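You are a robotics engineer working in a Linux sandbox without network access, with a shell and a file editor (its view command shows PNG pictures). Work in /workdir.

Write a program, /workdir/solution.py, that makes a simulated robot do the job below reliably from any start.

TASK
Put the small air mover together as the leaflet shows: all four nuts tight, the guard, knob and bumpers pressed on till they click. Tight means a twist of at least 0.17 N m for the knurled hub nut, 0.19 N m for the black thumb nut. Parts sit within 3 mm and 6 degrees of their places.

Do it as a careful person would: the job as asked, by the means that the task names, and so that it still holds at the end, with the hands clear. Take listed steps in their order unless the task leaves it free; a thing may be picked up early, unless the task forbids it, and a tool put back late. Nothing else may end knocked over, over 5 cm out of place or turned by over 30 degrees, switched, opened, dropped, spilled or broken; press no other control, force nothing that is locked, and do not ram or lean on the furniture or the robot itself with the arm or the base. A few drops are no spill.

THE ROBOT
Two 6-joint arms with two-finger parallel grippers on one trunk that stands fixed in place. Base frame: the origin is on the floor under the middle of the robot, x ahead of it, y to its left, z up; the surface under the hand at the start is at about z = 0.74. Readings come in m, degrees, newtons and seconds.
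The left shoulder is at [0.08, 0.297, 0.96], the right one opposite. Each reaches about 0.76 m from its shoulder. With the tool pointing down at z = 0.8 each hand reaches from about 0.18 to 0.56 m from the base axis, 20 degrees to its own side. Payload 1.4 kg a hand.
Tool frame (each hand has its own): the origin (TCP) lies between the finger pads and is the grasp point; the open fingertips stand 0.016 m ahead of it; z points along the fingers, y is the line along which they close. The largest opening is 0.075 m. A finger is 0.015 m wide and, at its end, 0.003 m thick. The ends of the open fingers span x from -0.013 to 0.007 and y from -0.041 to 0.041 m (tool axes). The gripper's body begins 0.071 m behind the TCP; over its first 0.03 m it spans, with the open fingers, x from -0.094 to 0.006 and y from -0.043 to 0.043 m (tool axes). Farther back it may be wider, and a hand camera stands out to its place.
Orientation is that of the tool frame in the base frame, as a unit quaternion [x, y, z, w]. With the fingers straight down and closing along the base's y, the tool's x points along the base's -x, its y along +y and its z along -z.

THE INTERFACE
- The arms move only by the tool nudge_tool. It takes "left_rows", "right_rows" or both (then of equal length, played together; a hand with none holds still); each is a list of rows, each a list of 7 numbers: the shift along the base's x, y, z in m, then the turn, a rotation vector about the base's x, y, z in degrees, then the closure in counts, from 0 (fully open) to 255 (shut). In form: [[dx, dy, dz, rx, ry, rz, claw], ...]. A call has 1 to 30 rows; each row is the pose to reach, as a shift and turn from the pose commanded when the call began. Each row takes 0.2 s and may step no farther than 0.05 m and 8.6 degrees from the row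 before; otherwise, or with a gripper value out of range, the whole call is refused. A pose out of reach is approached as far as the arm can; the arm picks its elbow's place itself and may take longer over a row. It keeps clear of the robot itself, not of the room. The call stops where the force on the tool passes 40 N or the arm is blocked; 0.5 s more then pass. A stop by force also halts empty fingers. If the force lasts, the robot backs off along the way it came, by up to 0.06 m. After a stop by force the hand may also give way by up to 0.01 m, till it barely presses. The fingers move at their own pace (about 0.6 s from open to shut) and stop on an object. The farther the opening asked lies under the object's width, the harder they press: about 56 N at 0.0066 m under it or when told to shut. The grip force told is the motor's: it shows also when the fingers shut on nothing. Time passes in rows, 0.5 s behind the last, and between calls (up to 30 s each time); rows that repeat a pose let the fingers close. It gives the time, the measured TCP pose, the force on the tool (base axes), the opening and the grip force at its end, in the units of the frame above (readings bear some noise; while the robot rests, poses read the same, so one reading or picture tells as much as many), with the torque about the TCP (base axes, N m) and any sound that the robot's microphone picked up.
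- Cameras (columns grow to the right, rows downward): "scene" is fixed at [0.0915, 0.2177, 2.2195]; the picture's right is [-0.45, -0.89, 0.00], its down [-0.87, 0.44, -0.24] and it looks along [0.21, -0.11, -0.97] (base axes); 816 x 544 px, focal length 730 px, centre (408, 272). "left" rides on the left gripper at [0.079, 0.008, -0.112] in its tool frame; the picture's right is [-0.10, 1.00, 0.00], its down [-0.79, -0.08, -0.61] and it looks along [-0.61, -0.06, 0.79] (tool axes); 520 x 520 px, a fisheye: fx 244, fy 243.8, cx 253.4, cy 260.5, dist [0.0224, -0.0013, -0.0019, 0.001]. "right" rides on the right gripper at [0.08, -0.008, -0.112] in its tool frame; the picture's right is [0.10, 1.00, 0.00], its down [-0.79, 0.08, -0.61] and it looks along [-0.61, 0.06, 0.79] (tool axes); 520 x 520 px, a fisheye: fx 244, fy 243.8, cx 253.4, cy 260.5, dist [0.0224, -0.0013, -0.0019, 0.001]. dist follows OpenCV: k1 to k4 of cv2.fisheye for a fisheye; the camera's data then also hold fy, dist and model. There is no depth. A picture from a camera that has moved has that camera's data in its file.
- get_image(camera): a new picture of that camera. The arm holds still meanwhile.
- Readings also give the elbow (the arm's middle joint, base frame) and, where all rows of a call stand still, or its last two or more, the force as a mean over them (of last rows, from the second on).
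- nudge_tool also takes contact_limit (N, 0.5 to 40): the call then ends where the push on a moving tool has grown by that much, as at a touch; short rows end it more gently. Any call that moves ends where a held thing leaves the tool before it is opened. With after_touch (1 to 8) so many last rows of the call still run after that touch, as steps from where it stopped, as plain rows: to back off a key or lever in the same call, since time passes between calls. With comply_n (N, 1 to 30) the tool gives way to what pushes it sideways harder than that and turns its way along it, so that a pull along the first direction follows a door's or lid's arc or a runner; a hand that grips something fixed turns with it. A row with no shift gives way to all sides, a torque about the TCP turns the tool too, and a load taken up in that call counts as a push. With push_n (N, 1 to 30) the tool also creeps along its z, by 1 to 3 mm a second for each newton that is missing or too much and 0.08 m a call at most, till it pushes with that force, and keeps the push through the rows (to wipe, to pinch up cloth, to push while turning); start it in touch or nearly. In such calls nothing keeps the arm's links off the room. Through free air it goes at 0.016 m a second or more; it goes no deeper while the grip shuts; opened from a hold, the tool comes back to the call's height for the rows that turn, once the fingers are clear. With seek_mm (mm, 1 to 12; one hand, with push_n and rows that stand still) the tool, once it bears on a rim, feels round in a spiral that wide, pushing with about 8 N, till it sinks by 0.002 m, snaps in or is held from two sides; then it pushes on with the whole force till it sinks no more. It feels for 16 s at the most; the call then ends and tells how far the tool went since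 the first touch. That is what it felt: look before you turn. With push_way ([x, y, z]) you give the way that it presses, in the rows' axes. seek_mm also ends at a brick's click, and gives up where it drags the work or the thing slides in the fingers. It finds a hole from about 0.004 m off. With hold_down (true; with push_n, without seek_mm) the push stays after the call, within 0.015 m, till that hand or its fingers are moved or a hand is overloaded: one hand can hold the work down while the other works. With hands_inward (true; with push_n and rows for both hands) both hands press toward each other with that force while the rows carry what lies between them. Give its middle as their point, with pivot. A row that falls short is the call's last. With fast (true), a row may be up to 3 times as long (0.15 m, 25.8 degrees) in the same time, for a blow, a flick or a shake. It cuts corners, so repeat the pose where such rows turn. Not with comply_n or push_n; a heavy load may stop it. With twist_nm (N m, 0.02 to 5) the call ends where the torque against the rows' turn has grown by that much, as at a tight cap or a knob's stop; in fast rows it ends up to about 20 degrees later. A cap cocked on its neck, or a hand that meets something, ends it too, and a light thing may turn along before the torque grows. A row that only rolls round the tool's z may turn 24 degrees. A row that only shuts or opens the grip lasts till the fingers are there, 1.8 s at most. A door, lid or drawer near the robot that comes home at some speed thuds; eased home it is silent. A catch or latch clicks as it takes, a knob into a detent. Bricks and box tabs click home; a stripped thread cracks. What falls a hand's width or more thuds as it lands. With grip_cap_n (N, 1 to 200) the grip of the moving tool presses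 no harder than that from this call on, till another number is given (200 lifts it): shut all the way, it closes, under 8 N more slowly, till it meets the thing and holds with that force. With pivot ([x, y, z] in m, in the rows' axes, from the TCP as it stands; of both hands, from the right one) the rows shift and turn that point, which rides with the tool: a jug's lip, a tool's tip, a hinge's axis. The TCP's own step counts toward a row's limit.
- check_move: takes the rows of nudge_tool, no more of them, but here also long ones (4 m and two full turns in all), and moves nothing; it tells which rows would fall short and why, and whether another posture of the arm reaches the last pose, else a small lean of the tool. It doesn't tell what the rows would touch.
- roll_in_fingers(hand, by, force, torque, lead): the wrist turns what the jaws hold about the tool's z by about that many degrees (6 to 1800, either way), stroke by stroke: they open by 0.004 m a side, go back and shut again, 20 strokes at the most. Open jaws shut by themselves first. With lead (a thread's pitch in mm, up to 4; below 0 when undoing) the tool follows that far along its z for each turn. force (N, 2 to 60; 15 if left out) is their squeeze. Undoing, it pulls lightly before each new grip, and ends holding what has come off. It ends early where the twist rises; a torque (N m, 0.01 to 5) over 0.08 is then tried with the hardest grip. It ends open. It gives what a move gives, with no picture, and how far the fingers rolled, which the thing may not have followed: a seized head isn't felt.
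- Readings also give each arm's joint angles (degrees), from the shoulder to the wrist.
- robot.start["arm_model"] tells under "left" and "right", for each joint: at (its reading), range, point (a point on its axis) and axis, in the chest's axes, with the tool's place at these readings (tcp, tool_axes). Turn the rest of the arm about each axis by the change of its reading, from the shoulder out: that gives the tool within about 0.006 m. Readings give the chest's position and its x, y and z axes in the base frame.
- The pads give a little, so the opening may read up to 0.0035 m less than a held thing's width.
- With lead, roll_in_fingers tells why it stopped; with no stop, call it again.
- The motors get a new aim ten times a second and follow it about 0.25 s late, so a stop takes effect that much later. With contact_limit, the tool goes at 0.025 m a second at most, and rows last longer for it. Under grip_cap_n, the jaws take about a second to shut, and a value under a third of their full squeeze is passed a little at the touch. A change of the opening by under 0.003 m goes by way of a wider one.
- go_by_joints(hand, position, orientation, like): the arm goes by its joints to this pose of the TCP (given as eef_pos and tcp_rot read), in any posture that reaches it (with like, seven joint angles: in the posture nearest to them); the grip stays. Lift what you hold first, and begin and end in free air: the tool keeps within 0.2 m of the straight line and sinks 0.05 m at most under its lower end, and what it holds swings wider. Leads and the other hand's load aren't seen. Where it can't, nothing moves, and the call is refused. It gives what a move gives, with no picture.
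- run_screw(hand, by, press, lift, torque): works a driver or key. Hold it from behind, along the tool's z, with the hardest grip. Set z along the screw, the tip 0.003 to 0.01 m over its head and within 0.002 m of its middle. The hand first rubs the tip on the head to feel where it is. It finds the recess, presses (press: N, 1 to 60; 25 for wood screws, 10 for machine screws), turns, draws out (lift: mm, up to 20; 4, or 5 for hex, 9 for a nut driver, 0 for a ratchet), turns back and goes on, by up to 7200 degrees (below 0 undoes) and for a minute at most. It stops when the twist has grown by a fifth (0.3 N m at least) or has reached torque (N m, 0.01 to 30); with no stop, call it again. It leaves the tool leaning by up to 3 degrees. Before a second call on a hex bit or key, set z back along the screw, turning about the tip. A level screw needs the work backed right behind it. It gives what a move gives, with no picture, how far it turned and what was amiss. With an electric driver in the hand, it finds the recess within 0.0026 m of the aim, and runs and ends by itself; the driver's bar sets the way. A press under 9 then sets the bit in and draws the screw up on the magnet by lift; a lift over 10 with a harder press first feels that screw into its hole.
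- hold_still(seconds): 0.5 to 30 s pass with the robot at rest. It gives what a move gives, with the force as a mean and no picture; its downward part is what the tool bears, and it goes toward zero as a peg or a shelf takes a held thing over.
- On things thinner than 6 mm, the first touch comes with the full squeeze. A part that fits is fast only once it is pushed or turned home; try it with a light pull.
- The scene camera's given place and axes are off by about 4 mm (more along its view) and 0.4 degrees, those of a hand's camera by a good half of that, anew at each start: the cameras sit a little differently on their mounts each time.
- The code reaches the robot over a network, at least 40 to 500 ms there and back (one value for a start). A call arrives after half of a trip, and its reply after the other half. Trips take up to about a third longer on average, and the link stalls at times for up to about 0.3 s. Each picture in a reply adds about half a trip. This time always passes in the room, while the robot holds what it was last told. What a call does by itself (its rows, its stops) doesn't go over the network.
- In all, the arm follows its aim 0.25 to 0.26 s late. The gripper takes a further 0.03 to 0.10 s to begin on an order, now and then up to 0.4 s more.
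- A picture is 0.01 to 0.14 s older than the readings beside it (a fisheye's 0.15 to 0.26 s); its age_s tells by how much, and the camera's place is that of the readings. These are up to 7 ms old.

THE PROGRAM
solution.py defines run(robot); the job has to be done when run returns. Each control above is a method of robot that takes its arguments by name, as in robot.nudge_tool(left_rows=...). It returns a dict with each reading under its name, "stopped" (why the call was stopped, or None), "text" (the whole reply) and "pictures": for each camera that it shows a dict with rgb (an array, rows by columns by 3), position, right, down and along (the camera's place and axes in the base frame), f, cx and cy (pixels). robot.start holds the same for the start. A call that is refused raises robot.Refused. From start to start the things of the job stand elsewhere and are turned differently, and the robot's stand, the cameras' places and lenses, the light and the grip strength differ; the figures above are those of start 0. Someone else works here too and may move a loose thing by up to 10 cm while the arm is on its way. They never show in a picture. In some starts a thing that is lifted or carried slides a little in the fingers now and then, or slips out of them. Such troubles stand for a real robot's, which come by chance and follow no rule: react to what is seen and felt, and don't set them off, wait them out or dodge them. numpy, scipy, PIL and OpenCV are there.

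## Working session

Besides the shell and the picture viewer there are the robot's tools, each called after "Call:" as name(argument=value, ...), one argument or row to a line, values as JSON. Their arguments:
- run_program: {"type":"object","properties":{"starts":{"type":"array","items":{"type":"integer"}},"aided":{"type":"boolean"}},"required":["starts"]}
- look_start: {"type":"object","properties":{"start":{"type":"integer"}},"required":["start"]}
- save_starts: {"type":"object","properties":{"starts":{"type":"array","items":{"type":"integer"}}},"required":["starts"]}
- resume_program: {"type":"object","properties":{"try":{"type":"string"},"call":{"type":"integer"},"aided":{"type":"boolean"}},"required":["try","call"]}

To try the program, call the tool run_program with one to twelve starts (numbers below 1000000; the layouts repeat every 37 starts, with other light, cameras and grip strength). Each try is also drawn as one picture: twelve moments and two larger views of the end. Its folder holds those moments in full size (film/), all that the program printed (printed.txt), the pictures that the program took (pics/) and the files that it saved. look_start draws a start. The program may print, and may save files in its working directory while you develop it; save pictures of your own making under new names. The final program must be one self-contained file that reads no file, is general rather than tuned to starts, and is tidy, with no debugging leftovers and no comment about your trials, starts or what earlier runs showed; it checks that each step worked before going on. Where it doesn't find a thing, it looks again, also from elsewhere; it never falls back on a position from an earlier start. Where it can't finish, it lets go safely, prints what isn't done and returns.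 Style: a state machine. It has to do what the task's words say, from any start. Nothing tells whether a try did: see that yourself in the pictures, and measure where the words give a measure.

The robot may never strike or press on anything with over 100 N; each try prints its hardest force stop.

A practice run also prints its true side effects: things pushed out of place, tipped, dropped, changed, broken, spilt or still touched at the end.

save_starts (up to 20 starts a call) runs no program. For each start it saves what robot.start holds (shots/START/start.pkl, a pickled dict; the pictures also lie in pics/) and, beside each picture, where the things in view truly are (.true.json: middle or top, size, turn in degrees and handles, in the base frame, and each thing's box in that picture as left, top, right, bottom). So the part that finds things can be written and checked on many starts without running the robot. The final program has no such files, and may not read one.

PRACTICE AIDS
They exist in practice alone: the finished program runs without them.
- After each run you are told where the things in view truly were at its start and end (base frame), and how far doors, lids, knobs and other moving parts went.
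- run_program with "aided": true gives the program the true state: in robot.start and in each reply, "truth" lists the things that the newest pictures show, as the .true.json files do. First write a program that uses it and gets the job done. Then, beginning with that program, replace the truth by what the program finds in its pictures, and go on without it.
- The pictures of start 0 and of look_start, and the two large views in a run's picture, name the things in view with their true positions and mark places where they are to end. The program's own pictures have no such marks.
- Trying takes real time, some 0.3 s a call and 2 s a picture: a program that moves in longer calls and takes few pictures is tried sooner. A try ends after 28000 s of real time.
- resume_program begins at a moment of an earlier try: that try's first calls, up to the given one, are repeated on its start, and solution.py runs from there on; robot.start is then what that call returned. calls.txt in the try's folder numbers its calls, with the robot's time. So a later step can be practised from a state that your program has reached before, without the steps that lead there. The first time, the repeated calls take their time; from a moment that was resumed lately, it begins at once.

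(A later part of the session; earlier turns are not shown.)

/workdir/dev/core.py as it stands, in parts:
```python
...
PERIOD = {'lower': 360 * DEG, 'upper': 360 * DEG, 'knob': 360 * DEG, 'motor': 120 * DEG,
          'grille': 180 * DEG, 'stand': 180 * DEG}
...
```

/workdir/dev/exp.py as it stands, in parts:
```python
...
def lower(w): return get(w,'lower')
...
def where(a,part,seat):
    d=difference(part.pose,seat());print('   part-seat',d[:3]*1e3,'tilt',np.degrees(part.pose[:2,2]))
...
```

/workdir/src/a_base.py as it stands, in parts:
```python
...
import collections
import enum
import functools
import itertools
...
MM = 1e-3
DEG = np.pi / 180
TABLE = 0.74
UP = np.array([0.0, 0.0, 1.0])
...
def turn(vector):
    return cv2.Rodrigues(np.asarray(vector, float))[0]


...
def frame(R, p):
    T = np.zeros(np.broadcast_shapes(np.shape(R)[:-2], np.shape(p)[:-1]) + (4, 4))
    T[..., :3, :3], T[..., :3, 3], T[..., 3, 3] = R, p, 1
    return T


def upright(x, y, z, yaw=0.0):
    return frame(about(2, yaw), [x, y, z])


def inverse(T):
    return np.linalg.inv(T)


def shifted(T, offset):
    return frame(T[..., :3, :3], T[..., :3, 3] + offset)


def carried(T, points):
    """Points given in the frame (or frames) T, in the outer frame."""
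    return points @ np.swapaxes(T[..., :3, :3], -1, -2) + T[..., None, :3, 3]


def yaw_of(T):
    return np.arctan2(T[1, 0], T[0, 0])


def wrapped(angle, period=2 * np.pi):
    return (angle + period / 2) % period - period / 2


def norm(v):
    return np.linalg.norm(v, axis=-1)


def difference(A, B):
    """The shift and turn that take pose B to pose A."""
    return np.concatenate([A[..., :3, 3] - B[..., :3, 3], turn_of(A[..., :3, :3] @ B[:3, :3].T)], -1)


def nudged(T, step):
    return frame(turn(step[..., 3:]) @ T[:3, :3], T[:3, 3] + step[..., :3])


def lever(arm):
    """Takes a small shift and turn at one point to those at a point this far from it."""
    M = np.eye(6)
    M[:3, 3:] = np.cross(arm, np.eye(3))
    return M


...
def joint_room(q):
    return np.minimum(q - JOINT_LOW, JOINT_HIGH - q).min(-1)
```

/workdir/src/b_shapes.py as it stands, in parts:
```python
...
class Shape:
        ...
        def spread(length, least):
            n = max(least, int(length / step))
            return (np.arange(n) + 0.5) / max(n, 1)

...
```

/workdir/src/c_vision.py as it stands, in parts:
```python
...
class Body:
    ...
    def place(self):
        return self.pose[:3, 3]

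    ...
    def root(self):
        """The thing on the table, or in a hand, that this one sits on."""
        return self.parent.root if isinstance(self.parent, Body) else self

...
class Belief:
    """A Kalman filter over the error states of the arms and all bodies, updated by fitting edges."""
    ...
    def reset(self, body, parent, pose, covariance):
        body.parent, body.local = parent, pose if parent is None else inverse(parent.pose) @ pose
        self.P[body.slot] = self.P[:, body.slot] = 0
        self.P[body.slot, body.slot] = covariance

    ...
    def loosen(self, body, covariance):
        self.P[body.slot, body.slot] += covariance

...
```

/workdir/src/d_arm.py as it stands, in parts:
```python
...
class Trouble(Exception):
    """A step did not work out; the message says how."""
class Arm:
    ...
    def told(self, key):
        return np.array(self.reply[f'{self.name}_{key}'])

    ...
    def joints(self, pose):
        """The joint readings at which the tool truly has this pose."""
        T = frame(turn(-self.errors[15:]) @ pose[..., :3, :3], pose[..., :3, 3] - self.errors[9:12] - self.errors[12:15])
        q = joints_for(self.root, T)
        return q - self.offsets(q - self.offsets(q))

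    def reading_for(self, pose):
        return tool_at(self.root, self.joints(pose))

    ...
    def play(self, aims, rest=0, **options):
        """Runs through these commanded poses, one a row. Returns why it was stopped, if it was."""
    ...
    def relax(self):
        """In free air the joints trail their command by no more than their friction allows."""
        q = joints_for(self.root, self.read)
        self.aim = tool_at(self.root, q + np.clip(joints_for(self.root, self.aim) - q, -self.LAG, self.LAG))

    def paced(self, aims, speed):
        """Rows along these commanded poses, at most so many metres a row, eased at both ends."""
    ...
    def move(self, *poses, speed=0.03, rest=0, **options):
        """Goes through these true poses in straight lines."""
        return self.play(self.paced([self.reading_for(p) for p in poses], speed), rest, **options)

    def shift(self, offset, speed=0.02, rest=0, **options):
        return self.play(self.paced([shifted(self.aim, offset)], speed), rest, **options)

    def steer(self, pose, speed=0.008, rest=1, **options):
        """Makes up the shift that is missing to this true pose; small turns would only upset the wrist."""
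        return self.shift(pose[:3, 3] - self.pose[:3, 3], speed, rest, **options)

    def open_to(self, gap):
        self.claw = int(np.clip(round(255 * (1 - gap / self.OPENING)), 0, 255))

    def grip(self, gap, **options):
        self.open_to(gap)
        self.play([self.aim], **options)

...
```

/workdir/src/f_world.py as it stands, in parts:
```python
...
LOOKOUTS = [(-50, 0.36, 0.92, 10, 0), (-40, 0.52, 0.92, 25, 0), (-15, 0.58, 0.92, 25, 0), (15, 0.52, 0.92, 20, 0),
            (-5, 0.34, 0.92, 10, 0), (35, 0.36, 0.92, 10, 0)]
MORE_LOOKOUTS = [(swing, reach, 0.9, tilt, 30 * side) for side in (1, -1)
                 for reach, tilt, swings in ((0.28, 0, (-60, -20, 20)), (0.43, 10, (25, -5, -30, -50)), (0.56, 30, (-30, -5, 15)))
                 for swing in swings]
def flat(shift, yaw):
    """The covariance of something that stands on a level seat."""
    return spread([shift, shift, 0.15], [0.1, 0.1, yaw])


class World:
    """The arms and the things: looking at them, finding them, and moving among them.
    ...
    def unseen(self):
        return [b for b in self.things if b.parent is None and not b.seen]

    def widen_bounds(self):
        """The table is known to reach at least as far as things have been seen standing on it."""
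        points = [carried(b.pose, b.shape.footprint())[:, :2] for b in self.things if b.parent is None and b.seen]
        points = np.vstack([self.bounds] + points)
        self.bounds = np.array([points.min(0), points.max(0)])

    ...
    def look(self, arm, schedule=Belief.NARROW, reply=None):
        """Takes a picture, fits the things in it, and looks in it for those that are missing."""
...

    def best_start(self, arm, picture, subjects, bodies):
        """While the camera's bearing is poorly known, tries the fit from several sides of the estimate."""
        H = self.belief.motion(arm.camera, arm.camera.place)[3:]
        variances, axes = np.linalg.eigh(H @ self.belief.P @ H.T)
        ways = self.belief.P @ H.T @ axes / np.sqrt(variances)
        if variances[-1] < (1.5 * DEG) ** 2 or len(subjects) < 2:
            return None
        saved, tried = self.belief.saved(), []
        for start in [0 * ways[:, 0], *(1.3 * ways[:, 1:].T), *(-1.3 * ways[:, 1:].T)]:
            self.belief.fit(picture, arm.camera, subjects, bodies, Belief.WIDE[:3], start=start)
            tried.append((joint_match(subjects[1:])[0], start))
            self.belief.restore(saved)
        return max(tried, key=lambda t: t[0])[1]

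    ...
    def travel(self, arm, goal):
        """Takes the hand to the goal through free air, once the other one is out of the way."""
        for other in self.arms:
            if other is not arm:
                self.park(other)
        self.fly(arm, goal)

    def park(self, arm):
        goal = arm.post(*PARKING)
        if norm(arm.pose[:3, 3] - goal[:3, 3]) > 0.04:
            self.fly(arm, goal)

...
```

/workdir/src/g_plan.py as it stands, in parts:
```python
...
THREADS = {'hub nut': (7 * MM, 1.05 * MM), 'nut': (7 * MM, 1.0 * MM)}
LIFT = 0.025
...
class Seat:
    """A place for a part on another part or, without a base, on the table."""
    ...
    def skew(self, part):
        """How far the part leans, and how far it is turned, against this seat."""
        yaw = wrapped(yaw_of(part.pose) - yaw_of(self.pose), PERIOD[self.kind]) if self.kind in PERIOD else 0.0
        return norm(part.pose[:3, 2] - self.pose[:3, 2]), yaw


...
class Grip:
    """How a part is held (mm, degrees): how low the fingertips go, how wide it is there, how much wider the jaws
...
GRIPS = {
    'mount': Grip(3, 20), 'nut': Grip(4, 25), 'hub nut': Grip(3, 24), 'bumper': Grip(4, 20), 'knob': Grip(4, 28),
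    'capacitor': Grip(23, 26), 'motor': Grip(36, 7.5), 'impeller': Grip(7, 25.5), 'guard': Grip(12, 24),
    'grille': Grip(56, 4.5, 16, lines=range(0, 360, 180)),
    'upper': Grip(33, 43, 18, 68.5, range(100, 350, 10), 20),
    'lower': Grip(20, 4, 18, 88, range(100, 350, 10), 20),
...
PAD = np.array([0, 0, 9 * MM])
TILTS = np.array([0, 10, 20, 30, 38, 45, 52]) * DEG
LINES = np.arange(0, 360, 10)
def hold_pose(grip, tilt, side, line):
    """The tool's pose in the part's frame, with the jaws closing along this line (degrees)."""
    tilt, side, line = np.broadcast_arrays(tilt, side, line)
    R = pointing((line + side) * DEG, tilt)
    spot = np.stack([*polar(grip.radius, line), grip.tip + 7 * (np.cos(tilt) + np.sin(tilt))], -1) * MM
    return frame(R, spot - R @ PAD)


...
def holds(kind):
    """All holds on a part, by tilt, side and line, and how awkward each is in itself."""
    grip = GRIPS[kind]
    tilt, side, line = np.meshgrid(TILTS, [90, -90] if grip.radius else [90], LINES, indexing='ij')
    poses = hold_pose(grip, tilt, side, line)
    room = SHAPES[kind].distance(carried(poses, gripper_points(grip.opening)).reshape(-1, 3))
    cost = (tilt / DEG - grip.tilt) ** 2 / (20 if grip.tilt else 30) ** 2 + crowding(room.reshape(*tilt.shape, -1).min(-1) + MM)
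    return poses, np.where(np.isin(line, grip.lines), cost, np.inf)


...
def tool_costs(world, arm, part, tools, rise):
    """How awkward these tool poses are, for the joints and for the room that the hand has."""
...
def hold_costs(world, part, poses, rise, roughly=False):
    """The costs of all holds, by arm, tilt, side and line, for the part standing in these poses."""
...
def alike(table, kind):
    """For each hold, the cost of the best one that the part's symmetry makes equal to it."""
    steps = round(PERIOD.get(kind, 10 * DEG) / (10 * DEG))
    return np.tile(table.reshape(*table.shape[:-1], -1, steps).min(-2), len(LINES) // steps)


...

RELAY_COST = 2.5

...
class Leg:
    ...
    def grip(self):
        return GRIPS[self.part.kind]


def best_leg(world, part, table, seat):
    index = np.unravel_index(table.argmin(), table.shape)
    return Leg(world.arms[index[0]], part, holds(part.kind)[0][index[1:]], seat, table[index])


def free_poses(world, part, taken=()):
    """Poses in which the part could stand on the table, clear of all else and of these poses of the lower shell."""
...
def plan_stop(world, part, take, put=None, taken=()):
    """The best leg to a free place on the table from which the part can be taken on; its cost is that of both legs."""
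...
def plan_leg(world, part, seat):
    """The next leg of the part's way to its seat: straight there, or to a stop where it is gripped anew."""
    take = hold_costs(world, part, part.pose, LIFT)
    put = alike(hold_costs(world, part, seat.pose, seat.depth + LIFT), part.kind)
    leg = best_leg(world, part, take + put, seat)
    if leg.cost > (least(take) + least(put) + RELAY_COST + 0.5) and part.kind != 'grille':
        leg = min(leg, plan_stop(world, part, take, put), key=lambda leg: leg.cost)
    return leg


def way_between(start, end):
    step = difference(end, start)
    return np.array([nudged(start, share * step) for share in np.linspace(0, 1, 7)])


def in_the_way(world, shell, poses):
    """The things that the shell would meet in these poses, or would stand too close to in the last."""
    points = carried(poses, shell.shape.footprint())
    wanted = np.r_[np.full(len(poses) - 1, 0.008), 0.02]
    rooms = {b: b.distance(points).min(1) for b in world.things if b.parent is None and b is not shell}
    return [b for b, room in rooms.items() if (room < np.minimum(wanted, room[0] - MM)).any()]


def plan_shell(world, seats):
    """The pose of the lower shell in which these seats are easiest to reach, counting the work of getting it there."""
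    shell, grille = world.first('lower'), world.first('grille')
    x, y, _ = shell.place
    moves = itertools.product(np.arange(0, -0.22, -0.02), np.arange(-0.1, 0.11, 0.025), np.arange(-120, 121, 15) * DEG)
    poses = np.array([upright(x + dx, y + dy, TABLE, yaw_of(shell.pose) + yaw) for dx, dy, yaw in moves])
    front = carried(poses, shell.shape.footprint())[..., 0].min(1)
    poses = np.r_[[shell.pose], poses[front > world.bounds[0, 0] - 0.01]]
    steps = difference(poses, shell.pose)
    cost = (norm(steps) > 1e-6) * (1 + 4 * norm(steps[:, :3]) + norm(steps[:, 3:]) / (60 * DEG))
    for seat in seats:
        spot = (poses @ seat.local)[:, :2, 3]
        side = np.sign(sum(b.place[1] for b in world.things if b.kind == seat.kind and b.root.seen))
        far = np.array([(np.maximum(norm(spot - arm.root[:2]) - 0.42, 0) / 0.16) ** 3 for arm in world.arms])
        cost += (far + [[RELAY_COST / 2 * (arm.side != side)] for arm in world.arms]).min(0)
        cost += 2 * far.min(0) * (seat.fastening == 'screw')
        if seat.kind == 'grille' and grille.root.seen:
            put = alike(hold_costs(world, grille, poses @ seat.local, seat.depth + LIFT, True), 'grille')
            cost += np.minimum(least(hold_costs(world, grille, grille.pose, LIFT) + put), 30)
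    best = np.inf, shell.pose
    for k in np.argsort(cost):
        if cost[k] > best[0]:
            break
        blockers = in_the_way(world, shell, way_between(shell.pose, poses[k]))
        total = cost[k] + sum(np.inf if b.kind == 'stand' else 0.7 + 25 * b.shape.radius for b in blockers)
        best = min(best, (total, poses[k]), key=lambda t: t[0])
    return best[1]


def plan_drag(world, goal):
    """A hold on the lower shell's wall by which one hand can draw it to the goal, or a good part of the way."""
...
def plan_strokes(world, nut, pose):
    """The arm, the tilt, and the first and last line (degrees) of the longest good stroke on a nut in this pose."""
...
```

```bash
cd /workdir/src; cat > h_states.py <<'E'
# ---------------------------------------------------------------- a part in the hand

def hold_spread(part, slide, swing, tight):
    """The covariance of a held part, in the tool's frame: it is free along the pads, and tight across them."""
    M = lever(part.local[:3, 3] - PAD)
    P = spread([slide, tight, slide], [2 * tight, swing, 2 * tight])
    if len(GRIPS[part.kind].lines) == len(LINES):
        P[3:, 3:] += np.outer(part.local[:3, 2], part.local[:3, 2]) * (swing * DEG) ** 2
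    if part.kind == 'upper':
        P += spread([0, 0.2, 0], [swing, 0, swing / 1.5])
    return M @ P @ M.T


def attach(world, arm, part, hold):
    """Notes that the shut jaws have centred and squared the part."""
    local = inverse(arm.pose) @ part.pose
    spot = carried(hold, PAD[None])
    axis = local[:3, 2] * [1, 0, 1]
    R = turn(np.cross(local[:3, 2], axis / norm(axis))) @ local[:3, :3]
    if part.kind == 'grille':
        R = turn(np.cross(R @ hold[:3, 1], [0, 1, 0])) @ R
    part.local = frame(R, carried(local, spot)[0] * [1, 0, 1] - R @ spot[0])
    world.belief.reset(part, arm, arm.pose @ part.local, hold_spread(part, 0.6, 1.0, 0.3))
    arm.held = part


def tool_for(arm, pose):
    """The tool's pose that gives the held part this pose, or the nearest one that is as good."""
    part = arm.held
    off = yaw_of(part.pose) - yaw_of(pose)
    if part.kind in PERIOD:
        off -= wrapped(off, PERIOD[part.kind])
    return pose @ upright(0, 0, 0, off) @ inverse(part.local)


def levelled(pose, height):
    return upright(*pose[:2, 3], height, yaw_of(pose))


# ---------------------------------------------------------------- the job

State = enum.Enum('State', 'SURVEY CHOOSE SEARCH ARRANGE REACH GRASP DRAG CARRY ALIGN INSERT RELEASE SCREW RECOVER FINISH')


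class Assembly:
    """The state machine: each state does one step, checks it, and names the next state."""

    MOST_DRAGS, MOST_TROUBLES, MOST_LEGS = 4, 8, 30

    def __init__(self, robot):
        self.robot, self.world = robot, World(robot)
        self.shell = self.world.first('lower')
        self.seats = [Seat(kind, self.world.first(base), upright(x * MM, y * MM, rest * MM), (entry - rest) * MM, fastening)
                      for kind, base, spots, rest, entry, fastening in LEAFLET for x, y in spots]
        self.seat, self.leg, self.arm, self.wanted = self.seats[0], None, self.world.arms[0], None
        self.shell_goal, self.settled, self.drags, self.held_gap = None, None, 0, 0.0
        self.troubles, self.legs = collections.Counter(), collections.Counter()

    def run(self, state=State.SURVEY):
        while state is not None:
            state = self.step(state)

    def step(self, state):
        try:
            return getattr(self, state.name.lower())()
        except (Trouble, self.robot.Refused) as trouble:
            print(f'{self.seat.kind}, {state.name.lower()}: {trouble}')
            self.troubles[self.seat] += 1
            return State.RECOVER if self.troubles[self.seat] <= self.MOST_TROUBLES else State.FINISH

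    def loose(self, kind):
        """The parts of this kind that are in sight and not yet on their seats."""
        seated = [seat.part for seat in self.seats]
        return [b for b in self.world.things if b.kind == kind and b.root.seen and b not in seated]

    def survey(self):
        world = self.world
        for arm in world.arms:
            world.look(arm, Belief.WIDE, self.robot.start)
        for arm, post in itertools.product(world.arms, LOOKOUTS):
            world.look_from(arm, post)
        for arm, post in itertools.product(world.arms, MORE_LOOKOUTS[:len(MORE_LOOKOUTS) // 2]):
            if world.unseen():
                world.look_from(arm, post)
        world.widen_bounds()
        return State.CHOOSE

    def choose(self):
        """Decides what has to be done next for the first open step of the leaflet."""
        if all(seat.done for seat in self.seats):
            return State.FINISH
        seat = self.seat = next(seat for seat in self.seats if not seat.done)
        self.legs[seat] += 1
        if self.legs[seat] > self.MOST_LEGS:
            return State.FINISH
        if not self.shell.seen or not (seat.part or self.loose(seat.kind)):
            self.wanted = seat.kind if self.shell.seen else 'lower'
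            return State.SEARCH
        if seat.part:
            return State.SCREW
        if self.settled is None or norm(self.settled - self.shell.place) > 0.04:
            return State.ARRANGE
        for part in sorted(self.loose(seat.kind), key=lambda b: norm(b.place - seat.pose[:3, 3])):
            self.leg = plan_leg(self.world, part, seat)
            if np.isfinite(self.leg.cost):
                return State.REACH
        raise Trouble('no hand can take the part to its seat')

    def search(self):
        """Looks for what is wanted from more and more places, beginning near where it was last."""
        world = self.world
        missing = [b.root for b in world.things if b.kind == self.wanted and not b.root.seen]
        last = max((b.place for b in missing), key=lambda place: place[0])
        for arm in sorted(world.arms, key=lambda arm: norm(arm.root - last)):
            for post in sorted(LOOKOUTS + MORE_LOOKOUTS, key=lambda post: norm(arm.post(*post)[:3, 3] - last)):
                world.look_from(arm, post)
                if any(b.seen for b in missing):
                    world.widen_bounds()
                    return State.CARRY if self.arm.held else State.CHOOSE
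        self.troubles[self.seat] += self.MOST_TROUBLES // 2
        raise Trouble(f'the {self.wanted} is not to be found')

    def arrange(self):
        """Brings the lower shell within easy reach of both hands, first putting aside what is in its way."""
        world = self.world
        if self.shell_goal is None:
            self.shell_goal = plan_shell(world, [seat for seat in self.seats if not seat.done])
        if self.drags < self.MOST_DRAGS and norm(difference(self.shell_goal, self.shell.pose)) > 0.01:
            way = way_between(self.shell.pose, self.shell_goal)
            legs = [plan_stop(world, b, hold_costs(world, b, b.pose, LIFT), taken=way) for b in in_the_way(world, self.shell, way)]
            self.leg = min(legs, key=lambda leg: leg.cost) if legs else plan_drag(world, self.shell_goal)
            if np.isfinite(self.leg.cost):
                return State.REACH
        self.shell_goal, self.settled = None, self.shell.place
        return State.CHOOSE

    def reach(self):
        """Brings the open hand over the part and sees that the part is still as planned."""
        leg, arm = self.leg, self.leg.arm
        self.arm, planned = arm, leg.part.pose
        arm.open_to(leg.grip.opening)
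        self.world.travel(arm, shifted(planned @ leg.hold, (leg.overlap + 0.02) * UP))
        self.world.look(arm)
        off = difference(leg.part.pose, planned)
        return State.GRASP if leg.part.root.seen and norm(off[:3]) < 0.008 and norm(off[3:]) < 10 * DEG else State.CHOOSE

    def grasp(self):
        leg, arm, part = self.leg, self.arm, self.leg.part
        arm.move(shifted(part.pose @ leg.hold, (leg.overlap + 0.002) * UP), speed=0.012)
        if arm.steer(part.pose @ leg.hold):
            raise Trouble('the fingers met something')
        self.world.look(arm)
        off = norm(difference(part.pose @ leg.hold, arm.pose)[:3])
        if not part.root.seen or off > 0.007:
            raise Trouble('the part is not between the fingers')
        if off > 0.002:
            arm.steer(part.pose @ leg.hold)
        arm.grip((leg.grip.width - 8) * MM, grip_cap_n=200)
        self.held_gap = arm.gap
        if not max(leg.grip.width - 5, 2) < arm.gap / MM < leg.grip.width + 3:
            self.world.belief.loosen(part, flat(3, 2))
            raise Trouble('the jaws did not shut on the part')
        if part is self.shell:
            return State.DRAG
        lift = LIFT + self.seat.depth * (part.parent is not None and part.kind != 'grille')
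        attach(self.world, arm, part, leg.hold)
        arm.shift(lift * UP, 0.01)
        return State.CARRY

    def drag(self):
        arm, shell, goal = self.arm, self.shell, self.leg.seat.pose
        self.drags, self.shell_goal = self.drags + 1, None
        hold = inverse(shell.pose) @ arm.pose
        if not arm.move(*(way_between(shell.pose, goal)[1:] @ hold), speed=0.01, rest=2):
            arm.play(arm.paced([arm.toward(goal @ hold)], 0.006), 2)
        self.world.belief.reset(shell, None, levelled(arm.pose @ inverse(hold), TABLE), flat(6, 5))
        self.let_go(0.045)
        self.world.look(arm, Belief.WIDE)
        return State.CHOOSE

    def check_hold(self):
        if abs(self.arm.gap - self.held_gap) > 0.003:
            raise Trouble('the part has slipped from the fingers')

    def carry(self):
        """Takes the held part to over its seat, or to a free place if this hold does not serve there."""
        world, arm, part, seat = self.world, self.arm, self.arm.held, self.leg.seat
        self.check_hold()
        if seat.base and not self.shell.seen:
            self.wanted = 'lower'
            return State.SEARCH
        turns = upright(0, 0, 0, np.arange(0, 6.28, PERIOD.get(part.kind, 5 * DEG)))
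        tools = seat.pose @ turns @ inverse(part.local)
        costs = tool_costs(world, arm, part, tools, seat.depth + LIFT)
        if not np.isfinite(costs.min()):
            self.leg.seat = self.spare_seat()
            return State.CARRY
        world.travel(arm, shifted(tools[costs.argmin()], (seat.depth + max(LIFT, 0.35 * part.shape.radius)) * UP))
        self.check_hold()
        return State.ALIGN

    def spare_seat(self):
        """A free place on the table for the held part."""
        arm, part = self.arm, self.arm.held
        poses = free_poses(self.world, part)
        if part.kind not in PERIOD:
            poses = (poses[:, None] @ upright(0, 0, 0, np.arange(0, 6.28, 45 * DEG))).reshape(-1, 4, 4)
        costs = tool_costs(self.world, arm, part, poses @ inverse(part.local), LIFT) + 3 * norm(poses[:, :3, 3] - part.place)
        if part.kind == 'grille' or not np.isfinite(costs).any():
            raise Trouble('this hold serves neither at the seat nor on the table')
        return Seat(part.kind, None, poses[costs.argmin()])

    def watch(self, slide, swing, schedule=Belief.NARROW):
        """Looks at the held part, allowing that it has moved in the fingers by about so much (mm, degrees)."""
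        part = self.arm.held
        self.check_hold()
        self.world.belief.loosen(part, hold_spread(part, slide, swing, 0.1))
        self.world.look(self.arm, schedule)

    def align(self):
        """Lowers the part to just over its seat, looking and correcting until it lines up."""
        arm, part, seat = self.arm, self.arm.held, self.leg.seat
        planned = seat.pose
        self.watch(1.5, 3, Belief.WIDE)
        for _ in range(4):
            off = difference(seat.pose, planned)
            if seat.base and (not self.shell.seen or norm(off[:3]) > 0.015 or norm(off[3:]) > 10 * DEG):
                return State.CARRY
            arm.play(arm.paced([arm.toward(shifted(tool_for(arm, seat.pose), (seat.depth + 0.011) * UP))], 0.008))
            if seat.base is None:
                return State.INSERT
            arm.shift((seat.depth + 0.003) * UP - seat.miss(part), 0.008, 2)
            self.watch(0.3, 0.7)
            lean, yaw = seat.skew(part)
            if (norm(seat.miss(part)[:2]) < 0.002 and lean < min(3 * DEG, 0.004 / part.shape.radius)
                    and abs(yaw) < min(3 * DEG, 0.0012 / part.shape.radius)):
                break
        return State.INSERT

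    def lower_to(self, height):
        """Takes the part down toward this height over its seat, making up sideways at the outset."""
        arm, miss = self.arm, self.leg.seat.miss(self.arm.held)
        first = shifted(arm.aim, [-miss[0], -miss[1], -0.002])
        arm.play([first] + arm.paced([first, shifted(arm.aim, height * UP - miss)], 0.006)[1:], 1)
        return self.leg.seat.miss(self.arm.held)[2]

    def insert(self):
        """Sets the part in: first through the mouth of its seat, feeling for it if need be, then home."""
        arm, part, seat = self.arm, self.arm.held, self.leg.seat
        if seat.base is None:
            self.lower_to(-0.002)
            return State.RELEASE
        clicks, rim = arm.clicks, max(seat.depth - 0.0035, seat.depth / 2)
        if self.lower_to(seat.depth - 0.007) > rim and arm.clicks == clicks:
            arm.play([arm.aim] * 2, push_n=8, seek_mm=4, push_way=[0, 0, -1])
            self.watch(0.5, 1)
            if seat.miss(part)[2] > rim and arm.clicks == clicks:
                raise Trouble('the part does not enter its seat')
        if seat.fastening == 'press':
            for _ in range(9):
                if arm.clicks == clicks and arm.told('wrist_force')[2] < 26:
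                    arm.shift(-0.003 * UP, 0.004, 1)
            if arm.clicks == clicks:
                raise Trouble('the part does not click home')
            return State.RELEASE
        arm.shift(-max(seat.miss(part)[2] + 0.003, 0) * UP, 0.006, 1)
        self.watch(0.3, 1)
        if seat.miss(part)[2] > min(0.003, rim):
            arm.shift(-0.005 * UP, 0.003, 1)
            self.watch(0.5, 1)
        if seat.miss(part)[2] > min(0.003, rim) or norm(seat.miss(part)[:2]) > 0.0025:
            raise Trouble('the part does not go down on its seat')
        return State.RELEASE

    def let_go(self, lift):
        """Takes the strain off the hand, opens it a little and lifts it."""
        arm = self.arm
        arm.relax()
        arm.play([arm.aim])
        arm.grip(arm.gap + 0.013, grip_cap_n=200)
        arm.held = None
        arm.shift(lift * UP, 0.012, 2)

    def release(self):
        """Lets go of the part and sees that it stays where it was put."""
        world, arm, part, seat = self.world, self.arm, self.arm.held, self.leg.seat
        self.check_hold()
        pose = levelled(part.pose, seat.pose[2, 3])
        world.belief.reset(part, seat.base, pose, spread([1, 1, 2], [1, 1, 2]) if seat.base else flat(2, 2))
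        world.belief.loosen(self.shell, flat(1, 0.5))
        self.let_go(self.leg.overlap + 0.02)
        world.look(arm)
        if seat.base is None:
            return State.CHOOSE
        if self.shell.seen and part.match < 0.3:
            world.lose(part)
            raise Trouble('the part has not stayed on its seat')
        if norm(seat.miss(part)) > 0.0035 or max(np.abs(seat.skew(part))) > 6 * DEG:
            raise Trouble('the part sits askew')
        world.belief.reset(part, seat.base, levelled(part.pose, seat.pose[2, 3]), spread(0.4, 0.3))
        seat.part, seat.done = part, seat.fastening != 'screw'
        return State.CHOOSE

    def screw(self):
        """Runs a nut down with light, quick strokes and tightens it with the full grip."""
        world, seat, nut = self.world, self.seat, self.seat.part
        grip, (length, pitch) = GRIPS[nut.kind], THREADS[nut.kind]
        arm, tilt, first, last = plan_strokes(world, nut, shifted(seat.pose, -length * UP))
        self.arm = arm

        def sunk():
            return min(length, pitch * seat.turned / 360)

        def tools(lines):
            return shifted(seat.pose, -sunk() * UP) @ hold_pose(grip, tilt, 90, lines)

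        def line():
            x, y, _ = arm.pose[:3, 1] @ seat.pose[:3, :3]
            return (first + last) / 2 + wrapped(np.arctan2(-y, -x) / DEG - (first + last) / 2, 360)

        def swing(end, step, sink=0.0, **options):
            start, count = line(), int(abs(end - line()) / step) + 1
            share = np.arange(1, count + 1) / count
            poses = shifted(tools(start + (end - start) * share), -sink * np.outer(share, UP))
            return arm.play(arm.reading_for(poses), 1, **options), start - line()

        def stroke(end, step, squeeze, twist):
            arm.grip(0, grip_cap_n=squeeze)
            if abs(arm.gap / MM - grip.width + 1) > 3.5:
                raise Trouble('the jaws did not shut on the nut')
            stopped, angle = swing(end, step, 0.0015, twist_nm=twist, fast=step > 8)
            seat.turned += angle
            arm.relax()
            arm.grip(grip.opening)
            return stopped, angle

        arm.open_to(grip.opening)
        world.travel(arm, shifted(tools(first), 0.028 * UP))
        world.look(arm)
        if not self.shell.seen or norm(difference(tools(first), arm.pose)[:2]) > 0.012:
            return State.CHOOSE
        arm.move(tools(first), speed=0.008)
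        quick, snug = 20 - 12 * np.sin(tilt), False
        for count in itertools.count(1):
            if snug:
                stopped, angle = stroke(max(last, first - 70), 3, 200, 0.27)
                if stopped and seat.turned > 0.6 * 360 * length / pitch:
                    break
                snug = False
            else:
                snug = stroke(last, quick, 15, 0.15)[0]
            swing(first, quick, fast=True)
            nut.local = levelled(nut.local, seat.local[2, 3] - sunk())
            if seat.turned > 2 * 360 * length / pitch or count > 100:
                seat.turned = 0.0
                raise Trouble('the nut does not come tight')
            if count % 3 == 0:
                world.belief.loosen(self.shell, flat(1.5, 1))
                world.look(arm)
                if not self.shell.seen:
                    raise Trouble('the shell has moved')
        arm.shift(0.03 * UP, 0.012, 2)
        nut.local = levelled(nut.local, seat.local[2, 3] - length)
        world.belief.loosen(nut, spread([0, 0, 2], 0))
        world.belief.loosen(self.shell, flat(1.5, 1))
        world.look(arm)
        seat.done = True
        return State.CHOOSE

    def recover(self):
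        """Backs the hand out of the trouble; a part that is still held is tried again."""
        arm = self.arm
        if arm.held and abs(arm.gap - self.held_gap) > 0.003:
            self.world.lose(arm.held)
            arm.held = None
        if arm.held:
            arm.relax()
            arm.shift((self.leg.seat.depth + 0.015) * UP, 0.008, 1)
            return State.CARRY
        self.let_go(0.04)
        self.world.look(arm, Belief.WIDE)
        return State.CHOOSE

    def finish(self):
        """Puts down what is still held, takes the hands away and tells what is left undone."""
        arm = self.arm
        with contextlib.suppress(Trouble, self.robot.Refused):
            if arm.held:
                self.leg.seat = self.spare_seat()
                self.carry()
                self.align()
                self.insert()
                self.release()
        for arm in self.world.arms:
            with contextlib.suppress(Trouble, self.robot.Refused):
                self.world.park(arm)
        left = [seat.kind + ' (not tight)' * bool(seat.part) for seat in self.seats if not seat.done]
        print('Not done: ' + ', '.join(left) if left else 'The air mover is assembled.')


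def run(robot):
    Assembly(robot).run()
E
python - <<'E'
def sub(f,a,b):
    s=open(f).read();assert s.count(a)==1,(f,a,s.count(a));open(f,'w').write(s.replace(a,b))
sub('a_base.py','import enum\n','import contextlib\nimport enum\n')
sub('d_arm.py','''    def steer(self''','''    def toward(self, pose):
        """The command that makes up the shift and the turn that are missing to this true pose."""
        return nudged(self.aim, difference(self.reading_for(pose), self.read))

    def steer(self''')
sub('f_world.py','''    def best_start(''','''    def look_from(self, arm, post):
        goal = arm.post(*post)
        if joint_room(arm.joints(goal)) > 0:
            self.travel(arm, goal)
            self.look(arm, Belief.WIDE)

    def lose(self, thing):
        self.belief.reset(thing, None, upright(*thing.place[:2], TABLE), flat(30, 30))
        thing.seen = False

    def best_start(''')
sub('g_plan.py',"TILTS = np.array([0, 10, 20, 30, 38, 45, 52]) * DEG","TILTS = np.array([0, 10, 20, 30, 38, 45, 52, 59]) * DEG")
sub('g_plan.py',"'capacitor': Grip(23, 26)","'capacitor': Grip(27, 26)")
sub('g_plan.py',"'impeller': Grip(7, 25.5), 'guard': Grip(12, 24)","'impeller': Grip(8, 25.5), 'guard': Grip(14, 24)")
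sub('g_plan.py',"    return poses, np.where(np.isin(line, grip.lines), cost, np.inf)","    return poses, np.where(np.isin(line, grip.lines), cost - cost.min(), np.inf)")
sub('g_plan.py','''        return GRIPS[self.part.kind]
''','''        return GRIPS[self.part.kind]

    @property
    def overlap(self):
        """How far the fingertips go down beside the part."""
        return min(self.part.shape.high[2] - self.grip.tip * MM, 0.03)
''')
sub('g_plan.py','''    put = alike(hold_costs(world, part, seat.pose, seat.depth + LIFT), part.kind)
    leg''','''    grazing = (TILTS[:, None, None] / (30 * DEG)) ** 4
    put = alike(hold_costs(world, part, seat.pose, seat.depth + LIFT), part.kind) + grazing
    leg''')
sub('g_plan.py',"(1 + 4 * norm(steps[:, :3])","(2.5 + 4 * norm(steps[:, :3])")
sub('g_plan.py','''        if seat.kind == 'grille' and''','''        cost += (np.maximum((0.39 if seat.kind == 'grille' else 0.3) - spot[:, 0], 0) / 0.03) ** 2
        if seat.kind == 'grille' and''')
sub('g_plan.py',"RELAY_COST = 2.5","RELAY_COST = 3.0")
E
cd ../dev; export OMP_NUM_THREADS=1 OPENBLAS_NUM_THREADS=1; python build.py; python plan_test.py | sort -n | sed 's#/[0-9.]*##g'
```

```text
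0 cpu6 low>l20 [0.48,0.05,-90->0.42,-0.00,-75] mou:l10 mou:l0 mou:l10 mot:r10 imp:r20 hub:r10 (l10:190) kno:l30 cap>r52 cap:r10 gri:r20 upp:l20 nut:r0 (r0:200) nut:l10 (l10:200) nut:l10 (r0:190) bum:l20 gua:r10
1 cpu5 [0.41,-0.06,-89->0.41,-0.06,-89] mou:r10 mou:l0 mou:l0 mot:r0 imp:r10 hub:r0 (r10:190) kno:l20 cap:r0 gri:r10 upp:l20 nut:l30 (r0:200) nut:l30 (l20:150) nut:l10 (r0:200) bum:r10 gua:r10
2 cpu10 hub>r0 mou>l0 nut>l0 low>r30 [0.60,-0.06,177->0.46,0.04,-78] mou:l10 mou:l0 mou:l10 mot:r20 imp:r20 hub:l20 (l10:190) kno:l0 cap:r20 gri:r30 upp:l20 nut:r30 (r10:200) nut:l20 (l10:190) nut:l10 (r10:200) bum:l20 gua:r20
3 cpu14 kno>r0 mou>l10 mou>l0 nut>l0 low>r20 [0.51,-0.14,88->0.37,-0.04,-17] mou:l0 mou:r10 mou:l10 mot:r0 imp:r0 hub:r0 (r10:170) kno:r0 cap:r10 gri:r30 upp:l30 nut:l30 (r10:180) nut:l10 (r10:190) nut:l20 (l10:190) bum:r10 gua:r10
4 cpu0 [0.43,-0.05,-90->0.43,-0.05,-90] mou:l20 mou:l10 mou:l20 mot:r0 imp:r20 hub:r10 (r10:190) kno:r0 cap:r0 gri:r10 upp:l20 nut:l30 (r0:200) nut:l20 (l30:140) nut:l10 (r0:200) bum:r10 gua:r10
5 cpu0 [0.43,-0.00,-90->0.43,-0.00,-90] mou:l10 mou:l0 mou:l10 mot:r10 imp:r10 hub:l10 (l10:180) kno:l0 cap:r0 gri:r10 upp:l20 nut:l38 (r0:200) nut:l20 (l10:200) nut:l0 (r0:200) bum:l30 gua:r10
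6 cpu5 kno>l10 low>l30 [0.57,-0.01,-93->0.47,0.01,-48] mou:l10 mou:l10 mou:l38 mot:r20 imp:r30 hub:r20 (l10:200) kno:l30 cap:r10 gri:r38 upp:l20 nut:l38 (r30:140) nut>l45 nut:l10 (l10:200) nut:l10 (l10:200) bum:l30 gua:r20
7 cpu1 low>r20 [0.52,-0.07,-94->0.42,-0.02,-79] mou:l0 mou:l0 mou:l10 mot:r10 imp:r10 hub:r10 (l10:200) kno:l30 cap:r0 gri:r20 upp:l20 nut:l30 (r0:200) nut:l10 (l10:200) nut:l10 (r0:200) bum:l20 gua:r10
8 cpu7 kno>r0 bum>l0 low>r20 [0.53,-0.10,-90->0.43,-0.00,-45] mou:l20 mou:l0 mou:l10 mot:r10 imp:r30 hub:r10 (l10:190) kno:r0 cap>r59 cap:r10 gri:r38 upp:l10 nut>l45 nut:r10 (r10:200) nut:l10 (l0:200) nut:l38 (l0:200) bum:l30 gua:r10
9 cpu2 low>l20 [0.50,0.00,-90->0.44,0.00,-60] mou:l20 mou:l0 mou:l20 mot:r10 imp:r30 hub:r10 (r10:200) kno>l52 kno:l20 cap:r20 gri:r30 upp:l20 nut:l38 (r10:200) nut:l10 (l10:190) nut:l10 (l0:200) bum:l20 gua:r10
10 cpu9 kno>l30 hub>r0 mou>l0 nut>r0 low>r30 low>l30 [0.67,-0.14,178->0.47,-0.05,88] mou:l10 mou:l30 mou:l30 mot:r10 imp:r30 hub:r10 (r10:200) kno>l0 kno:l30 cap:r30 gri:r45 upp:l38 nut:l20 (l10:160) nut:r0 (r0:200) nut>l0 nut:r30 (r30:100) bum:l10 gua:r10
11 cpu2 low>r20 [0.44,-0.06,-87->0.42,-0.01,-87] mou:l0 mou:l0 mou:l10 mot:r10 imp:r10 hub:r10 (r10:190) kno:l10 cap:r0 gri:r10 upp>l30 upp:l20 nut:r10 (r0:200) nut:l20 (l20:170) nut:r0 (r0:200) bum:l30 gua:r10
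12 cpu5 kno>r20 nut>r0 low>r20 [0.56,-0.17,72->0.46,-0.07,-33] mou:l20 mou:l20 mou:l30 mot:r10 imp:r30 hub:r10 (r0:200) kno:r0 cap:r10 gri:r52 upp:l38 nut:r20 (r20:140) nut:l10 (l10:160) nut:l20 (r0:200) bum:l38 gua:r30
13 cpu7 mou>l0 bum>l0 bum>l20 low>r20 [0.51,-0.12,-89->0.47,-0.02,-59] mou:l20 mou:l10 mot:r10 imp:r30 hub:r10 (r10:190) kno:l20 cap:r30 gri:r38 upp:l20 nut:FAIL (r10:200) nut:l10 (l10:190) nut:l10 (l0:200) bum:l30 bum:l10 gua:r20
14 cpu2 low>r20 [0.47,-0.09,-90->0.43,-0.04,-90] mou:l20 mou>r52 mou:l10 mou:l10 mot:r10 imp:r30 hub:r10 (r10:190) kno:l0 cap:r0 gri:r30 upp>l38 upp:l20 nut:r0 (r0:200) nut:l30 (l30:140) nut:r30 (r0:200) bum:l30 gua:r10
15 cpu4 mou>l0 low>r20 [0.55,-0.06,178->0.43,-0.01,-92] mou:l20 mou:l0 mou:l10 mot:r10 imp:r10 hub:r10 (r10:200) kno:l0 cap:r0 gri:r20 upp>l30 upp:l20 nut:r10 (r0:200) nut:l20 (l20:150) nut:l10 (r0:200) bum:l30 gua:r10
16 cpu4 nut>r0 low>r20 [0.49,0.01,4->0.39,0.01,-56] mou:r10 mou:l0 mou:l10 mot:r10 imp:r10 hub:r10 (l10:190) kno:l10 cap:r38 gri:r20 upp>l30 upp:l20 nut:r10 (r0:200) nut:l0 (l10:200) nut:l0 (l10:200) bum:l0 gua:r10
17 cpu4 hub>r0 low>l20 [0.54,0.05,-89->0.42,0.03,-59] mou:l10 mou:l0 mou:l10 mot:r10 imp:r30 hub:r10 (l10:180) kno:l10 cap:r10 gri:r30 upp:l20 nut:l30 (r10:200) nut:l10 (l0:200) nut:l10 (l0:200) bum:l30 gua:r20
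18 cpu9 mou>l10 mou>l0 nut>l0 nut>r10 low>r20 [0.58,-0.10,-89->0.46,0.00,-44] mou:r20 mou:l0 mou:l20 mot:r10 imp:r30 hub:r20 (l10:190) kno:l30 cap:r20 gri:r45 upp:l30 nut:l38 (r20:140) nut:l10 (l10:200) nut:r0 (l10:200) bum:l30 gua:r20
19 cpu3 nut>l10 low>l20 [0.58,0.10,-10->0.48,0.03,-40] mou:l10 mou:l0 mot:r20 imp:r38 hub:r20 (l10:190) kno:l30 cap:r10 gri:r38 upp:l30 nut:l38 (r30:100) nut:l10 (l10:200) nut:l10 (l10:200) bum:l20 bum:l30 gua:r20
```

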